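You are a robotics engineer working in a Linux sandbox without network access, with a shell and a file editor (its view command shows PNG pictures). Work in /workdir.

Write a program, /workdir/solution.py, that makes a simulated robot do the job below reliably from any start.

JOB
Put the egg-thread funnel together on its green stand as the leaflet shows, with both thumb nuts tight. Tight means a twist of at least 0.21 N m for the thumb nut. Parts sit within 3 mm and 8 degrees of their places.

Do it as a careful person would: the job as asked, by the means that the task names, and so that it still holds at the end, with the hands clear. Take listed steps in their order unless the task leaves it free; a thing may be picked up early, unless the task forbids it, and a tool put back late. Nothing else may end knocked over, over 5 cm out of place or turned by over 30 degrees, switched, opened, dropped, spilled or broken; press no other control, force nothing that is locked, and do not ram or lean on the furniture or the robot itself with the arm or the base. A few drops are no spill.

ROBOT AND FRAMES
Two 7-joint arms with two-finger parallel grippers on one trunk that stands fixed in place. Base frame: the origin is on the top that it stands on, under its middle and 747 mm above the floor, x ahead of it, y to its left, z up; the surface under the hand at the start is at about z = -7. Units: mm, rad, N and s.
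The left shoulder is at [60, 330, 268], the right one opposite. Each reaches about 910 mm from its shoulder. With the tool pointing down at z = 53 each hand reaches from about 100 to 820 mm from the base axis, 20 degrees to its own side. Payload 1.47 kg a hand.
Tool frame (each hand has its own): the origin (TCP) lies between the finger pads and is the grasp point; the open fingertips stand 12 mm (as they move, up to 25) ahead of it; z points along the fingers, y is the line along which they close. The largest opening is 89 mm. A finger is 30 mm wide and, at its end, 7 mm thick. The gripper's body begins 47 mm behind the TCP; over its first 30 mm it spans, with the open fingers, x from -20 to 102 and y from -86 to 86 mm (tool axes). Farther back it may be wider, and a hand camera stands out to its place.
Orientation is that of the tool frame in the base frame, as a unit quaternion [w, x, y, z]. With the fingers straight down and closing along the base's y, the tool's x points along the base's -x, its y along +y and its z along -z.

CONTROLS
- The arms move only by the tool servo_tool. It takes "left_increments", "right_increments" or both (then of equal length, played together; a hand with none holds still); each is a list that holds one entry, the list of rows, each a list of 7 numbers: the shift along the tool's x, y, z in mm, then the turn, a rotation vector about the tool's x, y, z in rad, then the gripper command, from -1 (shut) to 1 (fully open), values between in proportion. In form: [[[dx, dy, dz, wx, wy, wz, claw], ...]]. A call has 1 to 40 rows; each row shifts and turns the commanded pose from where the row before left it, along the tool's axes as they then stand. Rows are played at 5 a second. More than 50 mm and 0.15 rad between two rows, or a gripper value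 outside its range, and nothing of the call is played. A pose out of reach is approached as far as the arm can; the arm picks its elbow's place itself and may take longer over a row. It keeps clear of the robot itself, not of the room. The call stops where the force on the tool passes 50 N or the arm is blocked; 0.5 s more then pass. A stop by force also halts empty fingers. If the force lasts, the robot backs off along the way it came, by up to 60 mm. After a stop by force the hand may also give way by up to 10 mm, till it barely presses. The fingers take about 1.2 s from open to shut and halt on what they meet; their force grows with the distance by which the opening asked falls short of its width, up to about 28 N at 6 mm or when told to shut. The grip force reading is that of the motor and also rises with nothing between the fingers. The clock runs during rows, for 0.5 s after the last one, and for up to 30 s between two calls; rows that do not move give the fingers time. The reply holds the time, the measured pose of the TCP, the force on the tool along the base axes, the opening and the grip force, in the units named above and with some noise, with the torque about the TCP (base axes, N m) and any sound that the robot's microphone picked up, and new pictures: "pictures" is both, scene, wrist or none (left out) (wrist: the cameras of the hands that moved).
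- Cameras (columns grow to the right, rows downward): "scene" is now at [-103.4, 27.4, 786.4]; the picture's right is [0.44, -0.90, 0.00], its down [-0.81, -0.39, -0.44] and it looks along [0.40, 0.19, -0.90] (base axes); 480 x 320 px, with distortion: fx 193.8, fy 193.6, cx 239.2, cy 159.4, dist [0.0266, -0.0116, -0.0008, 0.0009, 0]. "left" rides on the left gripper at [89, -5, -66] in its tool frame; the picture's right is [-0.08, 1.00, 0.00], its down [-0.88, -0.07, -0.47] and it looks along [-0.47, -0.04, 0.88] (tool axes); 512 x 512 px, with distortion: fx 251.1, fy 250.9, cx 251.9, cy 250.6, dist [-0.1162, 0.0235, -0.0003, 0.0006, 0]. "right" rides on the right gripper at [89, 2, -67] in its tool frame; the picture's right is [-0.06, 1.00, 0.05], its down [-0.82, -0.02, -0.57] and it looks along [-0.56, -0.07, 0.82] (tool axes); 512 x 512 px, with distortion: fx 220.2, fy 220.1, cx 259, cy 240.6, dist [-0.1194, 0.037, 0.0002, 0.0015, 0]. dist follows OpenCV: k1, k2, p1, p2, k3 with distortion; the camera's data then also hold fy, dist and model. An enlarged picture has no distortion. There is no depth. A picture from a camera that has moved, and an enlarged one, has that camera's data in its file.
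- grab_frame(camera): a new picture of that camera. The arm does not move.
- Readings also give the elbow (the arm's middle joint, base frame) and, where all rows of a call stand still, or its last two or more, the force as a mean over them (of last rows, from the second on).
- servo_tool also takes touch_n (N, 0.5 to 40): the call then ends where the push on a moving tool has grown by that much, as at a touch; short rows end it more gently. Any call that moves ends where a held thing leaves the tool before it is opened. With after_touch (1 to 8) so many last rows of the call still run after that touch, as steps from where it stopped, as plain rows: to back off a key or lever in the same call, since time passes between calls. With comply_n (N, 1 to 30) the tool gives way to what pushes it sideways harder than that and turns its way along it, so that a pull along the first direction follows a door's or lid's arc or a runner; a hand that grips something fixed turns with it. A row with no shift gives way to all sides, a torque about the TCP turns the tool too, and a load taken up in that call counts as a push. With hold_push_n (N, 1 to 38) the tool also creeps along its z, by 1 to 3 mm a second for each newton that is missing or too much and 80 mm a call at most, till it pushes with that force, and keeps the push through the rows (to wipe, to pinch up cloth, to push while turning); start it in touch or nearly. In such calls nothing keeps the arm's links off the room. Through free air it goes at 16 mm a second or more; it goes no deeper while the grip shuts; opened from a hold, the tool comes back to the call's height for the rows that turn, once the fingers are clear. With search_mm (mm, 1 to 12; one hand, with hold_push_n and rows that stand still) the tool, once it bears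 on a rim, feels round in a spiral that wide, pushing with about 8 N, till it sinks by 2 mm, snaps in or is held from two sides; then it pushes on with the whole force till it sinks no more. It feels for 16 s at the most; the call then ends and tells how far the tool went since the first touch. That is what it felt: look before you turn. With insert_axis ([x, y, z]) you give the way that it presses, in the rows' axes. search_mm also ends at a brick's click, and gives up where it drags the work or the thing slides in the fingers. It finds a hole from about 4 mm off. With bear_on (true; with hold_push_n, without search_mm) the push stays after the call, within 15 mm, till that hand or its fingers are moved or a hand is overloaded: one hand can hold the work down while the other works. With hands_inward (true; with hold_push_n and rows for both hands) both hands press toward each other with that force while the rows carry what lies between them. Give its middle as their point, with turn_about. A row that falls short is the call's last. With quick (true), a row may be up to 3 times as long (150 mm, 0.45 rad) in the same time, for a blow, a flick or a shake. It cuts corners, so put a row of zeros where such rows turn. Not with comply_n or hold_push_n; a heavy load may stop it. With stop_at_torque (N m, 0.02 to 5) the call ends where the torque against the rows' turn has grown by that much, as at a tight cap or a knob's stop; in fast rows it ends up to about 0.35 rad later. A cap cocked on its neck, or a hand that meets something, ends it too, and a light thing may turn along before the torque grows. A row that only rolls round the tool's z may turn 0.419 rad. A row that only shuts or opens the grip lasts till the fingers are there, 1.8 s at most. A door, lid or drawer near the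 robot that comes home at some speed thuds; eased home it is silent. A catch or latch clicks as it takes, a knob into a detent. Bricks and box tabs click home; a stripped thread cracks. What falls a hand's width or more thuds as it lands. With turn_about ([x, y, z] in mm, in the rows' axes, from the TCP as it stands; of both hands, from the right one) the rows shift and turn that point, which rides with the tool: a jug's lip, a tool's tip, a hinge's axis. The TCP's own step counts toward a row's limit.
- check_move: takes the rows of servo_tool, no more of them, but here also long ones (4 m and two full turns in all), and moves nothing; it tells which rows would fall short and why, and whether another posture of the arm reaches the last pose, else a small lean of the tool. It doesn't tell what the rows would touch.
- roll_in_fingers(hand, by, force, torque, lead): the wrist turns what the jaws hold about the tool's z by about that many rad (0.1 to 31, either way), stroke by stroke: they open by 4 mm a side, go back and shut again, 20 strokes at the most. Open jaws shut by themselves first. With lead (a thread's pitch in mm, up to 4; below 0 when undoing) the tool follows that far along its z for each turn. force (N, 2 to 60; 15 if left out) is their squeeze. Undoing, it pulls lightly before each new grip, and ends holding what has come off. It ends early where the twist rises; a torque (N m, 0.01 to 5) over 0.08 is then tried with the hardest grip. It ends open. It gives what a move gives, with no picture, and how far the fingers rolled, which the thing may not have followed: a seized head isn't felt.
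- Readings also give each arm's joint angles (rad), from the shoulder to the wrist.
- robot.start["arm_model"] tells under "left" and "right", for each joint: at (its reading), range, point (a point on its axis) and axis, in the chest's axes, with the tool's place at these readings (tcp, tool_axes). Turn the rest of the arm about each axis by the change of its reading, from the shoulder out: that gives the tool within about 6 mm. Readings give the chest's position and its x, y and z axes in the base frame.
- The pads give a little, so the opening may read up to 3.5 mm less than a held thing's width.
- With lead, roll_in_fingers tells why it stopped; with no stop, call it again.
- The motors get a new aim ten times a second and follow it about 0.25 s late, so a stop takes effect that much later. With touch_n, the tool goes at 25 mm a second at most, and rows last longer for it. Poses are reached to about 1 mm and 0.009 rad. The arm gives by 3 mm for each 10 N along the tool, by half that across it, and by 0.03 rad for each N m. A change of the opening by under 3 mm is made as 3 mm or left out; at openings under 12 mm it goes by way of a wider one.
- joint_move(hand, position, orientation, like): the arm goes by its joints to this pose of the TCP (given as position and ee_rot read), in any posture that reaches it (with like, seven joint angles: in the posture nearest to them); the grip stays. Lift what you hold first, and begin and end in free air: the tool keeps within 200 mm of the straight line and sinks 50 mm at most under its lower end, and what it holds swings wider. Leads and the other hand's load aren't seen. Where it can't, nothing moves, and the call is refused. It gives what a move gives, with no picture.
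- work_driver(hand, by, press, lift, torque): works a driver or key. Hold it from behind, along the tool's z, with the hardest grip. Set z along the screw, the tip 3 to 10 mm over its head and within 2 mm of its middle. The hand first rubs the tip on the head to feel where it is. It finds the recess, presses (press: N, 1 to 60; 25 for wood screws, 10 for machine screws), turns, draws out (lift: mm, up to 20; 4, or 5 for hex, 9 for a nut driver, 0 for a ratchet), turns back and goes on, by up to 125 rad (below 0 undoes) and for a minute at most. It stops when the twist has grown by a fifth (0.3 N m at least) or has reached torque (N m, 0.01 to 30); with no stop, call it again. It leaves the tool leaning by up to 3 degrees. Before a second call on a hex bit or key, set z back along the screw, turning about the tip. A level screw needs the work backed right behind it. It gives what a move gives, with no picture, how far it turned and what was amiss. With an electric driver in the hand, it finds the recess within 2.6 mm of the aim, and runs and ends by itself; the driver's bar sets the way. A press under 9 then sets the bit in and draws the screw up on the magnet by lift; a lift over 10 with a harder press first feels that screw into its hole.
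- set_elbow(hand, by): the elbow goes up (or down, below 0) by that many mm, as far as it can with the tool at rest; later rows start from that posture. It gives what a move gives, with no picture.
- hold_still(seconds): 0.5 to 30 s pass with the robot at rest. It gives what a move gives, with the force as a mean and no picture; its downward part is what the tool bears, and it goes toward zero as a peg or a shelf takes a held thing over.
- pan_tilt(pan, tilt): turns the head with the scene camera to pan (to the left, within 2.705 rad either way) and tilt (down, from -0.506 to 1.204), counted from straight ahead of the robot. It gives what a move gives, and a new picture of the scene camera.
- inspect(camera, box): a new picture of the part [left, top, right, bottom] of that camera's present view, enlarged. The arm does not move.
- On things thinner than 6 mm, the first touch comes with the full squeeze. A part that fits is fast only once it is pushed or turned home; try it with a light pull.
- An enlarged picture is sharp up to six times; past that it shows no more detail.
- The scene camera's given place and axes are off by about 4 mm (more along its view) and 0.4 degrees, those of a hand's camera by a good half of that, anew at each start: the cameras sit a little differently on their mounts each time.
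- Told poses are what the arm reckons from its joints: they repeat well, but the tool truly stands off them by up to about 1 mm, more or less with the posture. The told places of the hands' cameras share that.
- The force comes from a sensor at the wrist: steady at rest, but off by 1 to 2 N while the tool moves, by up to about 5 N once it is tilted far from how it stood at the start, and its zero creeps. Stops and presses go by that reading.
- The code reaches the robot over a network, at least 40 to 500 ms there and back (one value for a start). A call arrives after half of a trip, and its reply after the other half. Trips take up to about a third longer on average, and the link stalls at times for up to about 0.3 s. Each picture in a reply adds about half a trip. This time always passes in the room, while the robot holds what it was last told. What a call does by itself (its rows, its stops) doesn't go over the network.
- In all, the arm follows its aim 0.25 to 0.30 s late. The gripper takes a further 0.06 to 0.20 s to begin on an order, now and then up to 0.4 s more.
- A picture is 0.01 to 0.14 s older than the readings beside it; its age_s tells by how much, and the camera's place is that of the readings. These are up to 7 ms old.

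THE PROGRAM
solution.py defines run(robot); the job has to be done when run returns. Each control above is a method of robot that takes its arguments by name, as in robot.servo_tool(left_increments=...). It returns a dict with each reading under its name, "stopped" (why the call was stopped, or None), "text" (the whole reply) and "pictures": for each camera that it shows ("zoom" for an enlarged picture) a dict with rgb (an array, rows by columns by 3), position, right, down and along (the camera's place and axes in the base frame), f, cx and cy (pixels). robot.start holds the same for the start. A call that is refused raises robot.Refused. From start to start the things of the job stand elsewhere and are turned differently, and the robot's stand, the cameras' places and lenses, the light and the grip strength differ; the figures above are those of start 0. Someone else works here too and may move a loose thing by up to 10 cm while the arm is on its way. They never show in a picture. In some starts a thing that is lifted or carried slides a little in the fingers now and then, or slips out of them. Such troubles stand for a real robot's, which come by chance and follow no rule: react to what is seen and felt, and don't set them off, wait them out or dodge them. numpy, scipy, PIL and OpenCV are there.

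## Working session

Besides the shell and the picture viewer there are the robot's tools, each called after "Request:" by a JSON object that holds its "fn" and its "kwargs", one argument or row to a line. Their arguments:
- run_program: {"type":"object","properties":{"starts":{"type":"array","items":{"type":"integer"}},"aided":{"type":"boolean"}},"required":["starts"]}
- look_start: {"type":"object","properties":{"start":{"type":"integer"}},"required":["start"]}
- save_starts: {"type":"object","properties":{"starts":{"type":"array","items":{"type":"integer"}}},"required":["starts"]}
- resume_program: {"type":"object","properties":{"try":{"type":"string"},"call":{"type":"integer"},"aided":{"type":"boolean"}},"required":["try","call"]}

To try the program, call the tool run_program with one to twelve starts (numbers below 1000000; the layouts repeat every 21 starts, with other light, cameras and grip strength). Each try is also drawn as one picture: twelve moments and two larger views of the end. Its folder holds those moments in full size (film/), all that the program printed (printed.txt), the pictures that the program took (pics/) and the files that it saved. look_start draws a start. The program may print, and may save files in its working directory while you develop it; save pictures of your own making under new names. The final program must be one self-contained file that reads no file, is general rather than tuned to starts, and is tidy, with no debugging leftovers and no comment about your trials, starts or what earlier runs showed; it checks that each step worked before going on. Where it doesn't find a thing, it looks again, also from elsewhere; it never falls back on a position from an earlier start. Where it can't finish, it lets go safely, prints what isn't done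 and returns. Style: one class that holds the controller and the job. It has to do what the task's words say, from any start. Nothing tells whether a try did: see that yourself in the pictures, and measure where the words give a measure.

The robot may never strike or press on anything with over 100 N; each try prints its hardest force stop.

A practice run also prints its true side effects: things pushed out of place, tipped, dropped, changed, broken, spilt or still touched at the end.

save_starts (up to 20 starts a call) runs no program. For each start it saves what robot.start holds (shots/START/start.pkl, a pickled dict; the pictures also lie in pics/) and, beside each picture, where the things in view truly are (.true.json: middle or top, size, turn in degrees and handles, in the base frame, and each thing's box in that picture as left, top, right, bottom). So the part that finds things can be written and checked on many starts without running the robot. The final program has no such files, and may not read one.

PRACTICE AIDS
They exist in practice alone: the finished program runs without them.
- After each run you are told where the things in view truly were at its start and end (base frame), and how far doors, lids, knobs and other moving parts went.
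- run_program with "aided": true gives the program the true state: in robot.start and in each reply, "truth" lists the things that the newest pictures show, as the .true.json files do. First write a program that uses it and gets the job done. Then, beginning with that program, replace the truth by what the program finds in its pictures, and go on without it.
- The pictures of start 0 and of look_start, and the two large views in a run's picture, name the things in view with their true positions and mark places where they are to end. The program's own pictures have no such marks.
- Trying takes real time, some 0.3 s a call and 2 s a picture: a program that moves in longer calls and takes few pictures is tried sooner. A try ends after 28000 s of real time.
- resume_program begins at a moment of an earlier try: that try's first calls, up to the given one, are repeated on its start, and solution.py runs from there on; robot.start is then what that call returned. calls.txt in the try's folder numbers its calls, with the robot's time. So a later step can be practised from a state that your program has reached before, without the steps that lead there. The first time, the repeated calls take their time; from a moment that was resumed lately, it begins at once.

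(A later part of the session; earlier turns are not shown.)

```bash
cd /workdir && sed -n 1,520p solution.py
```

```text
"""Puts the egg-thread funnel together on its stand.

Every thing is a solid model that is found in the hand cameras' pictures by its colours and then
fitted to their edges. The same models keep the arms clear and show which grips will do.
Lengths are in mm, angles in rad, and a pose is a 4 x 4 matrix.
"""
from collections import namedtuple
from contextlib import suppress
from itertools import compress, islice, product
from types import SimpleNamespace

import cv2
import numpy as np
from scipy import ndimage
from scipy.spatial.transform import Rotation

HANDS = ("left", "right")
UP = np.array([0.0, 0.0, 1.0])


# Vectors and poses

def norm(v):
    return np.sqrt(dot(v, v))


def dot(a, b):
    return np.einsum("...i,...i", a, b)


def unit(v):
    return v / np.maximum(norm(v), 1e-9)[..., None]


def cross(a, b):
    return a[..., [1, 2, 0]] * b[..., [2, 0, 1]] - a[..., [2, 0, 1]] * b[..., [1, 2, 0]]


def shift(x=0.0, y=0.0, z=0.0):
    """Poses that shift by these amounts, which may be arrays."""
    offset = np.stack(np.broadcast_arrays(x, y, z), -1)
    poses = np.tile(np.eye(4), offset.shape[:-1] + (1, 1))
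    poses[..., :3, 3] = offset
    return poses


def turn(x=0.0, y=0.0, z=0.0):
    """Poses that turn by this rotation vector, whose parts may be arrays."""
    vector = np.stack(np.broadcast_arrays(x, y, z), -1)
    poses = np.tile(np.eye(4), vector.shape[:-1] + (1, 1))
    poses[..., :3, :3] = Rotation.from_rotvec(vector.reshape(-1, 3)).as_matrix().reshape(vector.shape + (3,))
    return poses


def inverse(pose):
    return np.linalg.inv(pose)


def turn_vector(pose):
    return Rotation.from_matrix(pose[..., :3, :3]).as_rotvec()


def placed(pose, points):
    return points @ np.swapaxes(pose[..., :3, :3], -1, -2) + pose[..., None, :3, 3]


def local(pose, points):
    return (points - pose[:3, 3]) @ pose[:3, :3]


def grid(*axes):
    """All combinations of these values, one flat array for each."""
    return [values.ravel() for values in np.meshgrid(*axes, indexing="ij")]


# Solids: a shape is a list of bands, upright prisms with round corners that may flare or be holes.
# "drawn" names the edges that show: the lower rim (0), the upper one (1), the sides (s), only as an outline (o).

Band = namedtuple("Band", "length width corner z0 z1 x y flare hole drawn", defaults=(0, 0, 0, False, "01s"))


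def disc(diameter, z0, z1, **more):
    return Band(diameter, diameter, diameter / 2, z0, z1, **more)


def band_distance(band, points):
    z = points[..., 2]
    flare = band.flare * np.clip((z - band.z0) / (band.z1 - band.z0), 0, 1) if band.flare else 0
    dx = np.abs(points[..., 0] - band.x) - band.length / 2 + band.corner
    dy = np.abs(points[..., 1] - band.y) - band.width / 2 + band.corner
    side = box_distance(dx, dy) - band.corner - flare
    return box_distance(side, np.maximum(band.z0 - z, z - band.z1))


def box_distance(a, b):
    return np.sqrt(np.maximum(a, 0) ** 2 + np.maximum(b, 0) ** 2) + np.minimum(np.maximum(a, b), 0)


def distance(shape, points, holes=False):
    """Signed distances of points from a shape, whose holes count as filled unless asked for."""
    gap = np.min([band_distance(band, points) for band in shape if not band.hole], axis=0)
    for band in shape:
        if holes and band.hole:
            gap = np.maximum(gap, -band_distance(band._replace(z0=band.z0 - 1, z1=band.z1 + 1), points))
    return gap


def bounds(shape):
    middle = np.array([(band.x, band.y, (band.z0 + band.z1) / 2) for band in shape])
    half = np.array([(band.length, band.width, band.z1 - band.z0) for band in shape]) / 2
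    half[:, :2] += [[max(band.flare, 0)] for band in shape]
    return (middle - half).min(0), (middle + half).max(0)


def rim(band, step):
    """Points round the foot of a band, and their outward normals."""
    straight = np.array([band.length, band.width]) / 2 - band.corner
    count = max(int(np.ceil(np.pi / 2 * band.corner / step)), 0 if straight.any() else 4)
    points, normals = [], []
    for k, side in enumerate(np.array([(1, 0), (0, 1), (-1, 0), (0, -1)])):
        along = np.array([-side[1], side[0]])
        half = abs(straight @ along)
        n = int(np.ceil(2 * half / step))
        run = ((2 * np.arange(n) + 1) / max(n, 1) - 1) * half
        angle = (k + (np.arange(count) + 0.5) / max(count, 1)) * np.pi / 2
        points += [side * straight + run[:, None] * along, np.tile((side + along) * straight, (count, 1))]
        normals += [np.tile(side, (n, 1)), np.c_[np.cos(angle), np.sin(angle)]]
    normals = np.pad(np.vstack(normals), ((0, 0), (0, 1)))
    points = np.pad(np.vstack(points), ((0, 0), (0, 1))) + [band.x, band.y, band.z0]
    return points + band.corner * normals, normals


def skin(shape, step):
    """Points on the upper and lower rims of a shape's solid bands."""
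    points = []
    for band in shape:
        if not band.hole:
            foot, normals = rim(band, step)
            points += [foot, foot + band.flare * normals + (band.z1 - band.z0) * UP]
    return np.vstack(points)


def clearance(balls, solids, horizon=60.0):
    """For each set of balls (sets, balls, xyz and radius) its least distance from the (shape, pose) pairs."""
    centres, radii = balls[..., :3].reshape(-1, 3), balls[..., 3].ravel()
    gaps = np.full(len(radii), horizon)
    spread = radii.max(initial=0) + horizon
    low, high = centres.min(0, initial=np.inf) - spread, centres.max(0, initial=-np.inf) + spread
    for shape, pose in solids:
        first, last = bounds(shape)
        middle = placed(pose, (first + last) / 2)[0]
        half = np.abs(pose[:3, :3]) @ (last - first) / 2
        if np.all(middle + half > low) and np.all(middle - half < high):
            reach = np.abs(centres - middle) - half
            near = np.flatnonzero(np.maximum(np.maximum(reach[:, 0], reach[:, 1]), reach[:, 2]) - radii < horizon)
            gaps[near] = np.minimum(gaps[near], distance(shape, local(pose, centres[near])) - radii[near])
    return gaps.reshape(balls.shape[:-1]).min(-1)


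def ball_clearance(balls, others):
    """For each set of balls its least distance from the other balls (one set for all, or one each)."""
    a, b = balls[..., :3], others[..., :3]
    squares = dot(a, a)[..., None] + dot(b, b)[..., None, :] - 2 * a @ np.swapaxes(b, -1, -2)
    return (np.sqrt(np.maximum(squares, 0)) - balls[..., 3:] - others[..., None, :, 3]).min((-1, -2))


def carried(poses, balls):
    centres = placed(poses, balls[:, :3])
    return np.concatenate([centres, np.broadcast_to(balls[:, 3:], centres.shape[:-1] + (1,))], -1)


# The arms

Chain = namedtuple("Chain", "shoulder first zero limits upper fore hand side bends")
JOINT_WEIGHTS = np.array([1, 1, 0.8, 0.8, 0.5, 0.6, 0.3])
LONGEST_HOP = np.array([1.3, 1.3, 1.3, 1.3, 1.3, 1.3, 1.8])
EASY_BENDS = np.array([(-0.85, 2.15), (-0.5, 2.0), (-0.1, 1.65), (-0.7, 2.55), (-0.2, 2.2)])


def other_hand(hand):
    return HANDS[hand == "left"]


def twist(before, axis, after):
    return np.arctan2(dot(cross(axis, before), after), dot(before, after))


def spin(v, axis, angle):
    return np.cos(angle)[..., None] * v + np.sin(angle)[..., None] * cross(axis, v)


def make_chain(model, chest):
    """An arm's lengths and joint zeros, and how it bends for each distance from shoulder to wrist."""
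    points, axes = np.array(model["point"]) + chest, unit(np.array(model["axis"]))
    tool = np.array(model["tool_axes"])
    row = np.vstack([(1, 0, 0), axes, tool[0]])

    def link(along, across, offset):
        return np.array([axes[along], cross(axes[along], axes[across])]) @ offset

    chain = Chain(points[0], axes[0], np.array(model["at"]) - twist(row[:-2], row[1:-1], row[2:]),
                  np.array(model["range"]), link(2, 3, points[3] - points[0]), link(4, 3, points[4] - points[3]),
                  link(6, 5, np.array(model["tcp"]) + chest - points[4]), np.sign(axes[6] @ tool[2]), None)
    joints = np.zeros((200, 7))
    joints[:, 3] = np.linspace(chain.limits[3, 1], 0.42, 200)
    a, _, wrist, _ = forward(chain, joints)
    out = unit(wrist - chain.shoulder)
    aside = cross(a[4], out)
    return chain._replace(bends=[norm(wrist - chain.shoulder)] + [dot(a[i], v) for i in (3, 5) for v in (out, aside)])


def forward(chain, joints):
    """Joint axes (1 to 7), elbows, wrists and tool poses of these postures."""
    angles = np.atleast_2d(joints) - chain.zero
    a = [np.tile(axis, (len(angles), 1)) for axis in ((1.0, 0.0, 0.0), chain.first)]
    for i in range(7):
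        a.append(spin(a[i], a[i + 1], angles[:, i]))
    elbow = chain.shoulder + chain.upper[0] * a[3] + chain.upper[1] * cross(a[3], a[4])
    wrist = elbow + chain.fore[0] * a[5] + chain.fore[1] * cross(a[5], a[4])
    tool = shift(*(wrist + chain.hand[0] * a[7] + chain.hand[1] * cross(a[7], a[6])).T)
    tool[:, :3, :3] = np.stack([a[8], chain.side * cross(a[7], a[8]), chain.side * a[7]], -1)
    return a, elbow, wrist, tool


def postures(chain, tool):
    """Postures that reach a tool pose, spread over the last joint's range and round the elbow's circle."""
    a7, a8 = chain.side * tool[:3, 2], tool[:3, 0]

    def wrists(last):
        a6 = spin(a8, a7, chain.zero[6] - last)
        reach = tool[:3, 3] - chain.hand[0] * a7 - chain.hand[1] * cross(a7, a6) - chain.shoulder
        out = unit(reach)
        aside = a6 - dot(a6, out)[:, None] * out
        bend = [np.interp(norm(reach), chain.bends[0], part, np.nan, np.nan)[:, None] for part in chain.bends[1:]]
        return a6, out, unit(aside), bend, bend[2][:, 0] * dot(out, a6), bend[3][:, 0] * norm(aside)

    last, swivel = np.linspace(*chain.limits[6], 72), np.linspace(0.05, np.pi - 0.05, 21)
    steady, swaying = wrists(last)[4:]
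    misfit = steady[:, None] + swaying[:, None] * np.cos(swivel)
    i, j = np.nonzero(misfit[:-1] * misfit[1:] < 0)
    roots = last[i] + (last[1] - last[0]) * misfit[i, j] / (misfit[i, j] - misfit[i + 1, j])
    direct = np.abs(steady) < np.abs(swaying)
    last, swivel = np.r_[roots, last[direct]], np.r_[swivel[j], np.arccos(-steady[direct] / swaying[direct])]
    a6, out, aside, bend, _, _ = wrists(np.tile(last, 2))
    aside = spin(aside, out, np.r_[swivel, -swivel])
    a3, a5 = bend[0] * out + bend[1] * aside, bend[2] * out + bend[3] * aside
    a2 = unit(cross(chain.first, a3))
    row = np.concatenate([np.stack(np.broadcast_arrays((1, 0, 0), chain.first, way * a2, a3, cross(out, aside), a5, a6,
                                                       a7, a8), 1) for way in (1, -1)])
    middle = chain.limits.mean(1)
    joints = (twist(row[:, :-2], row[:, 1:-1], row[:, 2:]) + chain.zero - middle + np.pi) % (2 * np.pi) - np.pi + middle
    return joints[np.all((joints > chain.limits[:, 0]) & (joints < chain.limits[:, 1]), 1)]


def strain(chain, joints):
    """How far postures are from the easy ones, which have the elbow up and room in every joint."""
    room = np.minimum(joints - chain.limits[:, 0], chain.limits[:, 1] - joints)
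    cramped = np.maximum(0.25 - room, 0) ** 2 @ (20, 20, 20, 100, 20, 20, 20)
    return joints[:, 2] ** 2 + 0.25 * joints[:, 4] ** 2 + cramped + 3 * (joints[:, 5] < 0.1)


def apart(joints, others):
    return norm((joints - others) * JOINT_WEIGHTS)


def unlike(chain, joints, like):
    """How much postures differ from another one, by the elbow's place and the wrist's joints."""
    moved = norm(forward(chain, joints)[1] - forward(chain, like)[1])
    return moved / 250 + norm((np.atleast_2d(joints) - like) * [0.15, 0.15, 0.15, 0, 0.5, 0.5, 0.5])


def nearest(chain, tool, like):
    """The posture for a tool pose that the arm would come to from a like one, or None."""
    joints = postures(chain, tool)
    cost = unlike(chain, joints, like)
    return joints[cost.argmin()] if np.any(cost < 1.2) else None


def easy_postures(sweep, lean, bend, tilt=0.0, roll=0.0):
    """Postures with the arm in an upright plane and the tool tilted in it from straight down."""
    return np.stack(np.broadcast_arrays(sweep, lean, 0, bend, 0, np.pi - lean - bend + tilt, roll), -1)


def arm_balls(chain, joints):
    """Balls round the column and upper arm, balls round the forearm and wrist, and the tool poses."""
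    a, elbow, wrist, tool = forward(chain, joints)
    a2, upper, a4, fore, a6, ahead = (chain.side * axis for axis in a[2:8])
    shoulder, flange = chain.shoulder + 0 * elbow, tool[:, :3, 3] - 150 * ahead
    inner = [(shoulder - drop * UP, 50) for drop in range(0, 280, 35)]
    inner += [(shoulder + 45 * a2, 52), (shoulder + 85 * a2, 50), (shoulder + 85 * a2 + 60 * upper, 48),
              (shoulder + 50 * a2 + 120 * upper, 48), (shoulder + 180 * upper, 48), (shoulder + 235 * upper, 48),
              (elbow, 50), (elbow - 70 * a4, 48), (elbow + 70 * a4, 48)]
    outer = [(wrist - 270 * fore, 70), (wrist - 200 * fore, 50), (wrist - 140 * fore, 46), (wrist - 80 * fore, 52),
             (wrist + 40 * a6, 42), (wrist - 40 * a6, 42), (wrist, 42),
             (flange - 97 * ahead, 44), (flange - 50 * ahead, 42), (flange - 5 * ahead, 40)]
    inner, outer = (np.stack([np.c_[centre, np.full(len(centre), radius)] for centre, radius in balls], 1)
                    for balls in (inner, outer))
    return inner, outer, tool


def fingertip(opening):
    """How far the fingertips stand ahead of the TCP."""
    return np.sqrt(55 ** 2 - (opening / 2 - 9) ** 2) - 29.9


def finger_balls(opening):
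    """Small balls that fill both fingers, with points on their sharp edges, in the tool's frame."""
    rows = [grid(np.linspace(-11.5, 11.5, 5), 3.5, np.linspace(3.5, 38, 7), 3.5),
            grid(np.linspace(-11.5, 11.5, 5), 8.5, np.linspace(17.5, 38, 4), 3.5),
            grid(np.linspace(-15, 15, 7), (0, 7), 0, 0), grid((-15, 15), (0, 7), (5, 10, 15), 0),
            grid((-8, 8), 11, 46, 8), grid((-6, 6), 19, 54, 8), grid((-6, 6), 26, 62, 9)]
    x, y, back, radius = np.concatenate(rows, 1)
    return np.vstack([np.c_[x, side * (opening / 2 + y), fingertip(opening) - back, radius] for side in (1, -1)])


def palm_balls(opening):
    """Balls round the gripper's knuckles and body, and last its camera, in the tool's frame."""
    knuckle = 48 + 0.3 * opening
    return np.array([(0, y, -58, 14) for y in (-knuckle, knuckle)] + [(0, y, -68, 22) for y in (-34, -12, 12, 34)]
                    + [(0, -26, -95, 32), (0, 26, -95, 32), (0, 0, -130, 44), (-36, 0, -92, 22),
                       (50, 0, -115, 20), (75, 0, -95, 18), (94, 0, -73, 20)], float)


def hand_balls(opening):
    return np.vstack([finger_balls(opening), palm_balls(opening)])


def gripping_balls(opening, width):
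    """Balls round a hand that shuts from an opening to a width."""
    return np.vstack([finger_balls(opening), finger_balls(width), palm_balls(opening) + (0, 0, 0, 3)])


# The things: each has its origin in the middle of its underside and its length along x

Kind = namedtuple("Kind", "name shape colour grain rests grip falls", defaults=(None, ()))
Grip = namedtuple("Grip", "width heights depths yaws shifts pitches corners skews squeezed frame",
                  defaults=(2, (0, -10, 10, -25, 25), (0, 0.14, 0.3, 0.45, 0.6, -0.14, -0.3), (0,), (0,), 0, shift()))
Fall = namedtuple("Fall", "roll grip")
Step = namedtuple("Step", "kind host seat entry drop")
Move = namedtuple("Move", "hand hold pose opening way joints cost")
HOVER, CLEAR, PATIENCE = 81, 30, 2400
FEELING = (0, 0, 0), (1.5, 0, 0), (-1.5, 0, 0), (0, 1.5, 0), (0, -1.5, 0), (0, 0, 0.013), (0, 0, -0.013)
THREAD, THREAD_PITCH, STROKE = 8, 1.25, 2.6
SNUG, TIGHT, FIRM = 0.2, 0.27, 0.44  # N m
STUDS, SPOUT_HOLES = (-106, 106), (-46, -23, 0, 23, 46)
PINS = (55, 31), (55, -31), (-55, 31), (-55, -31), (79, 0), (-79, 0)


def strip(thickness):
    return [Band(244, 56, 15, 0, thickness)] + [disc(9, 0, thickness, x=x, hole=True) for x in STUDS]


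def post(x):
    return [disc(32, 15, 18.5, x=x), disc(20, 18.5, 94, x=x), disc(20, 94, 95, x=x, flare=-1, drawn=""),
            disc(8, 95, 116.8, x=x, drawn="s"), disc(8, 116.8, 118, x=x, flare=-1.2, drawn="1")]


def pin(x, y):
    return [disc(6, 15, 19, x=x, y=y, drawn="s"), disc(6, 19, 23, x=x, y=y, flare=-1.6, drawn="1")]


def on_side(roll, height, edge):
    """A part that has rolled onto its side is gripped across its height, at the edge that is up."""
    return Fall(roll, Grip(height, (edge - 7,), (8,), frame=shift(z=height / 2) @ turn(x=-np.pi / 2)))


def on_head(width, shifts=(-25, 25), pitches=(1.1,)):
    """A part that lies upside down is gripped across its underside, as a rule so that it can go end over end."""
    return Fall(np.pi, Grip(width, (-4,), (8,), 2, shifts, pitches, frame=turn(x=np.pi)))


FLAT, HANGING, LYING, TOPPLING = shift((0, -4, -20, -29), 0, (0, 5.5, 1.7, 30.5)) @ turn(y=(0, 0.17, 1.385, 2.2))
TABLE = Kind("table", [Band(820, 1290, 0, -30, 0)], "table", 30, [FLAT])
LEAFLET = Kind("leaflet", [Band(420, 297, 0, -1, 0, drawn="1")]
               + [Band(420, 260 - depth, 0, -depth, -1, y=25 - depth / 2, drawn="") for depth in (45, 90, 135, 180)],
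               "pale", 24, [shift(z=132.5) @ turn(x=1.103)])
STAND = Kind("stand", [Band(270, 110, 5, 4.5, 8.5), Band(266, 106, 4, 0, 15, drawn="")]
             + [band for x in STUDS for band in post(x)] + [band for place in PINS for band in pin(*place)],
             "green", 12, [FLAT])
RACK = Kind("spout rack", [Band(192, 52, 2, 0, 36)], "wood", 12, [FLAT, shift(z=26) @ turn(x=np.pi / 2)])
REST = Kind("plate rest", [Band(162, 140, 0, 0, 4, drawn="1")]
            + [Band(12, 140, 0, 4, 18, x=x, drawn="1") for x in (-75, 75)], "wood", 12, [FLAT])
PAN = Kind("drip pan", [Band(150, 54, 5, 0, 26), Band(145, 49, 0, 2.5, 26, hole=True, drawn="1")],
           "pale", 9, [FLAT], Grip(54, (17,), (8, 2)), (on_side(1.57, 26, 27), on_head(54)))
PLATE = Kind("spout plate", strip(8) + [disc(9.4, 0, 8, x=x, hole=True) for x in SPOUT_HOLES],
             "pale", 9, [FLAT, shift(z=18)], Grip(56, (4,), (12, 7, 2.4)))
GASKET = Kind("gasket", strip(4) + [Band(120, 40, 0, 0, 4, hole=True)],
              "red", 9, [FLAT, shift(z=18)], Grip(56, (2,), (8, 4, 0.6), squeezed=45))
FUNNEL = Kind("funnel", strip(2) + [Band(125, 45, 3, 2, 60), Band(120, 40, 0, 0, 60, hole=True)],
              "copper", 9, [FLAT], Grip(45, (46,), (11, 0)), (on_side(1.66, 60, 24), on_head(56, (0,), (0, 0.3))))
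# The funnel's foot looks like the gasket; its mouth tells them apart
MOUTH = FUNNEL._replace(shape=[band._replace(drawn="1" if band.z1 == 60 else "") for band in FUNNEL.shape])
SIEVE = Kind("sieve", [Band(117, 37, 3, 0, 25, drawn="0"), Band(130, 50, 5, 25, 36),
                       Band(114, 34, 0, 2, 36, hole=True, drawn="1")], "pale", 9, [FLAT],
             Grip(50, (30.5,), (7, 3)), (on_side(1.32, 36, 22), on_head(37)))
LID = Kind("lid", [Band(112, 32, 2, 0, 7, drawn=""), Band(130, 50, 5, 7, 10), disc(20, 10, 29, drawn="s"),
                   disc(20, 29, 32, flare=-3)], "copper", 9, [FLAT],
           Grip(20, (22,), (7, 3), 12, (0,), corners=(0, -7, 7)), (on_side(2.24, 10, 26),))
NUT = Kind("thumb nut", [disc(17.8, 0, 7, drawn="0s"), disc(8.3, 0, 5, hole=True, drawn="0"),
                         disc(29.8, 7, 18, drawn="01so"), disc(29.8, 18, 20, flare=-2, drawn="1o")],
           "black", 6, [FLAT, *shift((-10, -13, 0), 0, (7.2, 15, 20)) @ turn(y=(0.9, 1.5, np.pi))],
           Grip(30, (14, 10), (8, 3), 16, (0,), np.arange(-13, 14) * 0.2, (0, -7, 7)))
SPOUT = Kind("spout", [disc(3.2, 0, 21, flare=2.8, drawn="0s"), disc(8.8, 21, 30, drawn="s"), disc(15.85, 30, 41),
                       disc(10.8, 32, 41, hole=True, drawn="1")],
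             "brass", 4.5, [LYING, HANGING, TOPPLING, shift(z=41) @ turn(y=np.pi)],
             Grip(16, (35.5, 32), (3.7,), 8, (0,), np.arange(-19, 20) * 0.135, (0, -6, 6, -10.4, 10.4),
                  (0, 0.4, -0.4, 0.9, -0.9)))
TIPS = turn(x=(0.6, 0, 2.1), y=(0, 1.0, 0))  # Tilts from which a part topples onto its foot, or else onto its side
INVENTORY = [LEAFLET, STAND, GASKET, FUNNEL, PLATE, RACK, REST, PAN, SIEVE, LID] + 2 * [NUT] + 5 * [SPOUT]

# The leaflet's steps: a part's seat on its host, how far above it the part enters, and from how high it may slide home
STEPS = ([Step(PAN, STAND, shift(z=15), 103, 2), Step(PLATE, STAND, shift(z=95), 23, 3)]
         + [Step(SPOUT, PLATE, shift(x, 0, -22), 30, 19) for x in SPOUT_HOLES]
         + [Step(GASKET, STAND, shift(z=103), 15, 17), Step(FUNNEL, STAND, shift(z=107), 11, 3)]
         + [Step(NUT, STAND, shift(x, 0, 110), THREAD, 10) for x in STUDS]
         + [Step(SIEVE, FUNNEL, shift(z=35), 25, 3), Step(LID, SIEVE, shift(z=29), 7, 2.5)])

# The least and the most brightness, warmth and greenness of each colour, counted from the table's
COLOURS = {"table": ((-0.3, -0.05, -0.03), (0.3, 0.05, 0.03)), "green": ((-1.1, -0.2, 0.1), (0.0, 0.25, 0.4)),
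           "pale": ((-0.7, 0.22, -0.13), (0.7, 0.52, 0.07)), "black": ((-2.5, 0.05, -0.13), (-0.85, 0.4, 0.02)),
           "wood": ((-0.9, 0.62, -0.12), (0.3, 1.3, 0.12)), "copper": ((-1.7, 0.7, -0.35), (-0.25, 2.2, 0.15)),
           "red": ((-1.0, 0.85, -1.2), (-0.2, 2.4, -0.18)), "brass": ((-1.8, 0.45, 0.0), (-0.1, 1.5, 0.3))}

MAST = [disc(107, -20, 2), disc(101, 0, 46), disc(90, 46, 64), disc(70, 64, 90), Band(203, 54, 5, 87, 107, x=-28),
        Band(1000, 44, 20, 107, 2000, x=-500)]
MAST_BALLS = np.array([(0, 0, 15, 58), (45, 0, 100, 38), (0, 0, 85, 42), (-60, 0, 100, 40)]
                      + [(-25, 0, z, 28) for z in range(130, 700, 35)], float)
ARM_FOOT, ARM_MAT = [disc(126, 0, 12), Band(50, 56, 0, 10, 55, x=-70)], [Band(166, 136, 0, -20, 0, x=-6)]
ARM_COLUMN = [disc(122, 0, 35), Band(182, 133, 66.5, 34, 96, x=-4.5), Band(150, 133, 62, 96, 175), disc(133, 175, 320)]
WALLS = [Band(3000, 1000, 0, -1000, 2000, y=1145), Band(1000, 3000, 0, -1000, 2000, x=930)]
GROUND = [Band(4000, 4000, 0, -1000, 0)]
TALLEST, WHOLE_TABLE = 275, (400, 635)


def make_thing(kind, pose):
    return SimpleNamespace(kind=kind, pose=pose, support=0.0, shown=0, seated=False, tries=0)


def middle(thing):
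    return placed(thing.pose, np.mean(bounds(thing.kind.shape), 0))[0]


def lowest(thing):
    return placed(thing.pose, skin(thing.kind.shape, 12))[:, 2].min()


def displacement(thing, pose):
    """How far the points of a thing are at most from where they would be in another pose."""
    return norm(placed(thing.pose - pose, skin(thing.kind.shape, 20))).max()


def is_round(kind):
    return kind is NUT or kind is SPOUT


def grip_from(kind, side):
    """That grip on a kind of part which comes most nearly from a side, given in the part's axes."""
    return max([kind.grip] + [fall.grip for fall in kind.falls], key=lambda grip: grip.frame[:3, 2] @ side)


def on_ground(kind, tilts):
    """Poses in which a thing with these tilts just touches the ground."""
    return [shift(z=-lowest(make_thing(kind, tilt))) @ tilt for tilt in tilts]


def faces(kind):
    """All ways in which a thing may rest, also after a fall."""
    return kind.rests + on_ground(kind, [turn(x=fall.roll) for fall in kind.falls])


def as_held(kind, opening):
    """A kind of part as it is between the fingers, which make a soft one narrower."""
    share = opening / kind.grip.width if kind.grip.squeezed else 1
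    return kind._replace(shape=[band._replace(width=share * band.width, corner=share * band.corner)
                                for band in kind.shape])


def levelled(kind, pose):
    """Of the poses in which a thing looks alike, the one with its y level (if it is round) or upward."""
    if is_round(kind) and pose[2, 2] < 0.999:
        return pose @ turn(z=np.arctan2(-pose[2, 1], -pose[2, 0]))
    return pose @ turn(z=np.pi * (pose[2, 1] < -0.5))


def tumbles(nut, ground):
    """Poses of a nut on each of its faces and turned every way, with its knob where it is and above the ground."""
    place = shift(*placed(nut.pose, 13 * UP)[0, :2], max(lowest(nut), ground))
    return [pose for rest in NUT.rests
            for pose in place @ turn(z=np.linspace(0, 2 * np.pi, 12 if abs(rest[2, 2]) < 0.9 else 1, False)) @ rest]


def holds(grip):
    """Tool poses in a part's frame that grip it, and how much speaks against each."""
    x, z, yaw, pitch, corner, depth = grid(grip.shifts, grip.heights, np.linspace(0, 2 * np.pi, grip.yaws, False),
                                           grip.pitches, grip.corners, grip.depths)
    poses = grip.frame @ shift(x, 0, z) @ turn(z=yaw) @ turn(x=np.pi) @ turn(y=pitch)
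    costs = (np.abs(x) + np.abs(corner)) / 20 + np.abs(pitch) + (depth != grip.depths[0]) + 2 * (z != grip.heights[0])
    return poses @ shift(corner, 0, depth - fingertip(grip.width)), costs


def as_balls(kind):
    return np.pad(skin(kind.shape, 12), ((0, 0), (0, 1)))


# Pictures

def camera_pose(picture):
    pose = shift(*picture["position"])
    pose[:3, :3] = Rotation.from_matrix(np.c_[picture["right"], picture["down"], picture["along"]]).as_matrix()
    return pose


def make_view(camera, picture, robot_balls=None, loads=()):
    """A picture in logarithmic colours, with its camera's data and the robot and its loads as they stood."""
    rgb = np.asarray(picture["rgb"], np.float32)
    return SimpleNamespace(camera=camera, eye=camera_pose(picture), balls=robot_balls, loads=list(loads),
                           focal=np.array([picture["f"], picture.get("fy", picture["f"])]),
                           middle=np.array([picture["cx"], picture["cy"]]),
                           lens=np.array(picture.get("dist", np.zeros(5)), float), size=np.array(rgb.shape[1::-1]),
                           tone=cv2.GaussianBlur(np.log(rgb + 15), (0, 0), 0.8), hue=None, free=None)
```

```bash
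cd /workdir && sed -n 150,185p src/g_find.py
```

```text
        levels = np.unique(np.round(self.levels(place, radius) / kind.grain)) * kind.grain
        raised = [guess for level, rest in product(levels, faces(kind)[:2 if kind.falls else 3])
                  for guess in search(kind, rest, views, shift(z=level) @ place, reach, 6)
                  if abs(clearance(carried(guess[1], as_balls(kind)), self.solids())) < kind.grain]
        raised = sorted(raised, key=lambda guess: -guess[0])[:20] + [(0.5, pose) for pose in last]
        candidates += self.candidates(kind, views, raised, LOOSE)
        return [thing for rating, thing in sorted(candidates, key=lambda pair: -pair[0]) if rating > 0.75]

    def examine(self, leads):
        """A rating and the thing that enlarged views show where these leads are. The rating is over 1 if it is there."""
        kind, scene = leads[0].kind, self.screens()
        views = self.tour(self.random.choice(placed(leads[0].pose, skin(kind.shape, 12)), 70) + 2 * UP, leads[0])
        thing = best_fit(kind, [lead.pose for lead in leads], views, scene, LOOSE, enough=1 if kind.falls else 0.55)
        if kind is NUT:
            thing = best_fit(kind, [thing.pose] + tumbles(thing, self.table[2, 3]), views, scene, LOOSE, enough=1)
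        ratings = [thing.support / (0.42 if is_round(kind) else 0.52), evidence(thing) / 30]
        if kind is FUNNEL and thing.pose[2, 2] > 0.5:
            mouth = make_thing(MOUTH, thing.pose)
            fit([mouth], views, scene, STANDING, (0.8, 0.45))
            ratings.append(mouth.support / 0.58)
        return min(ratings), thing

    def find_again(self, kind, pose=None):
        """Looks for a thing round where it was last and then all over, and examines the best leads."""
        places = [] if pose is None else [(shift(*pose[:2, 3], self.table[2, 3]), 210, [pose])]
        for place in places + [(self.table, 1000)]:
            leads = self.leads(kind, *place)
            for _ in range(5):
                if leads:
                    near = [norm(middle(lead) - middle(leads[0])) < 25 for lead in leads]
                    for thing in self.adopt([self.examine(list(compress(leads, near)))], 1):
                        return self.settle(thing, 3.5 + max(self.table[2, 3] - lowest(thing), 0))
                    leads = list(compress(leads, np.logical_not(near)))
        print(f"The {kind.name} wasn't found.")

    def seated(self):
```

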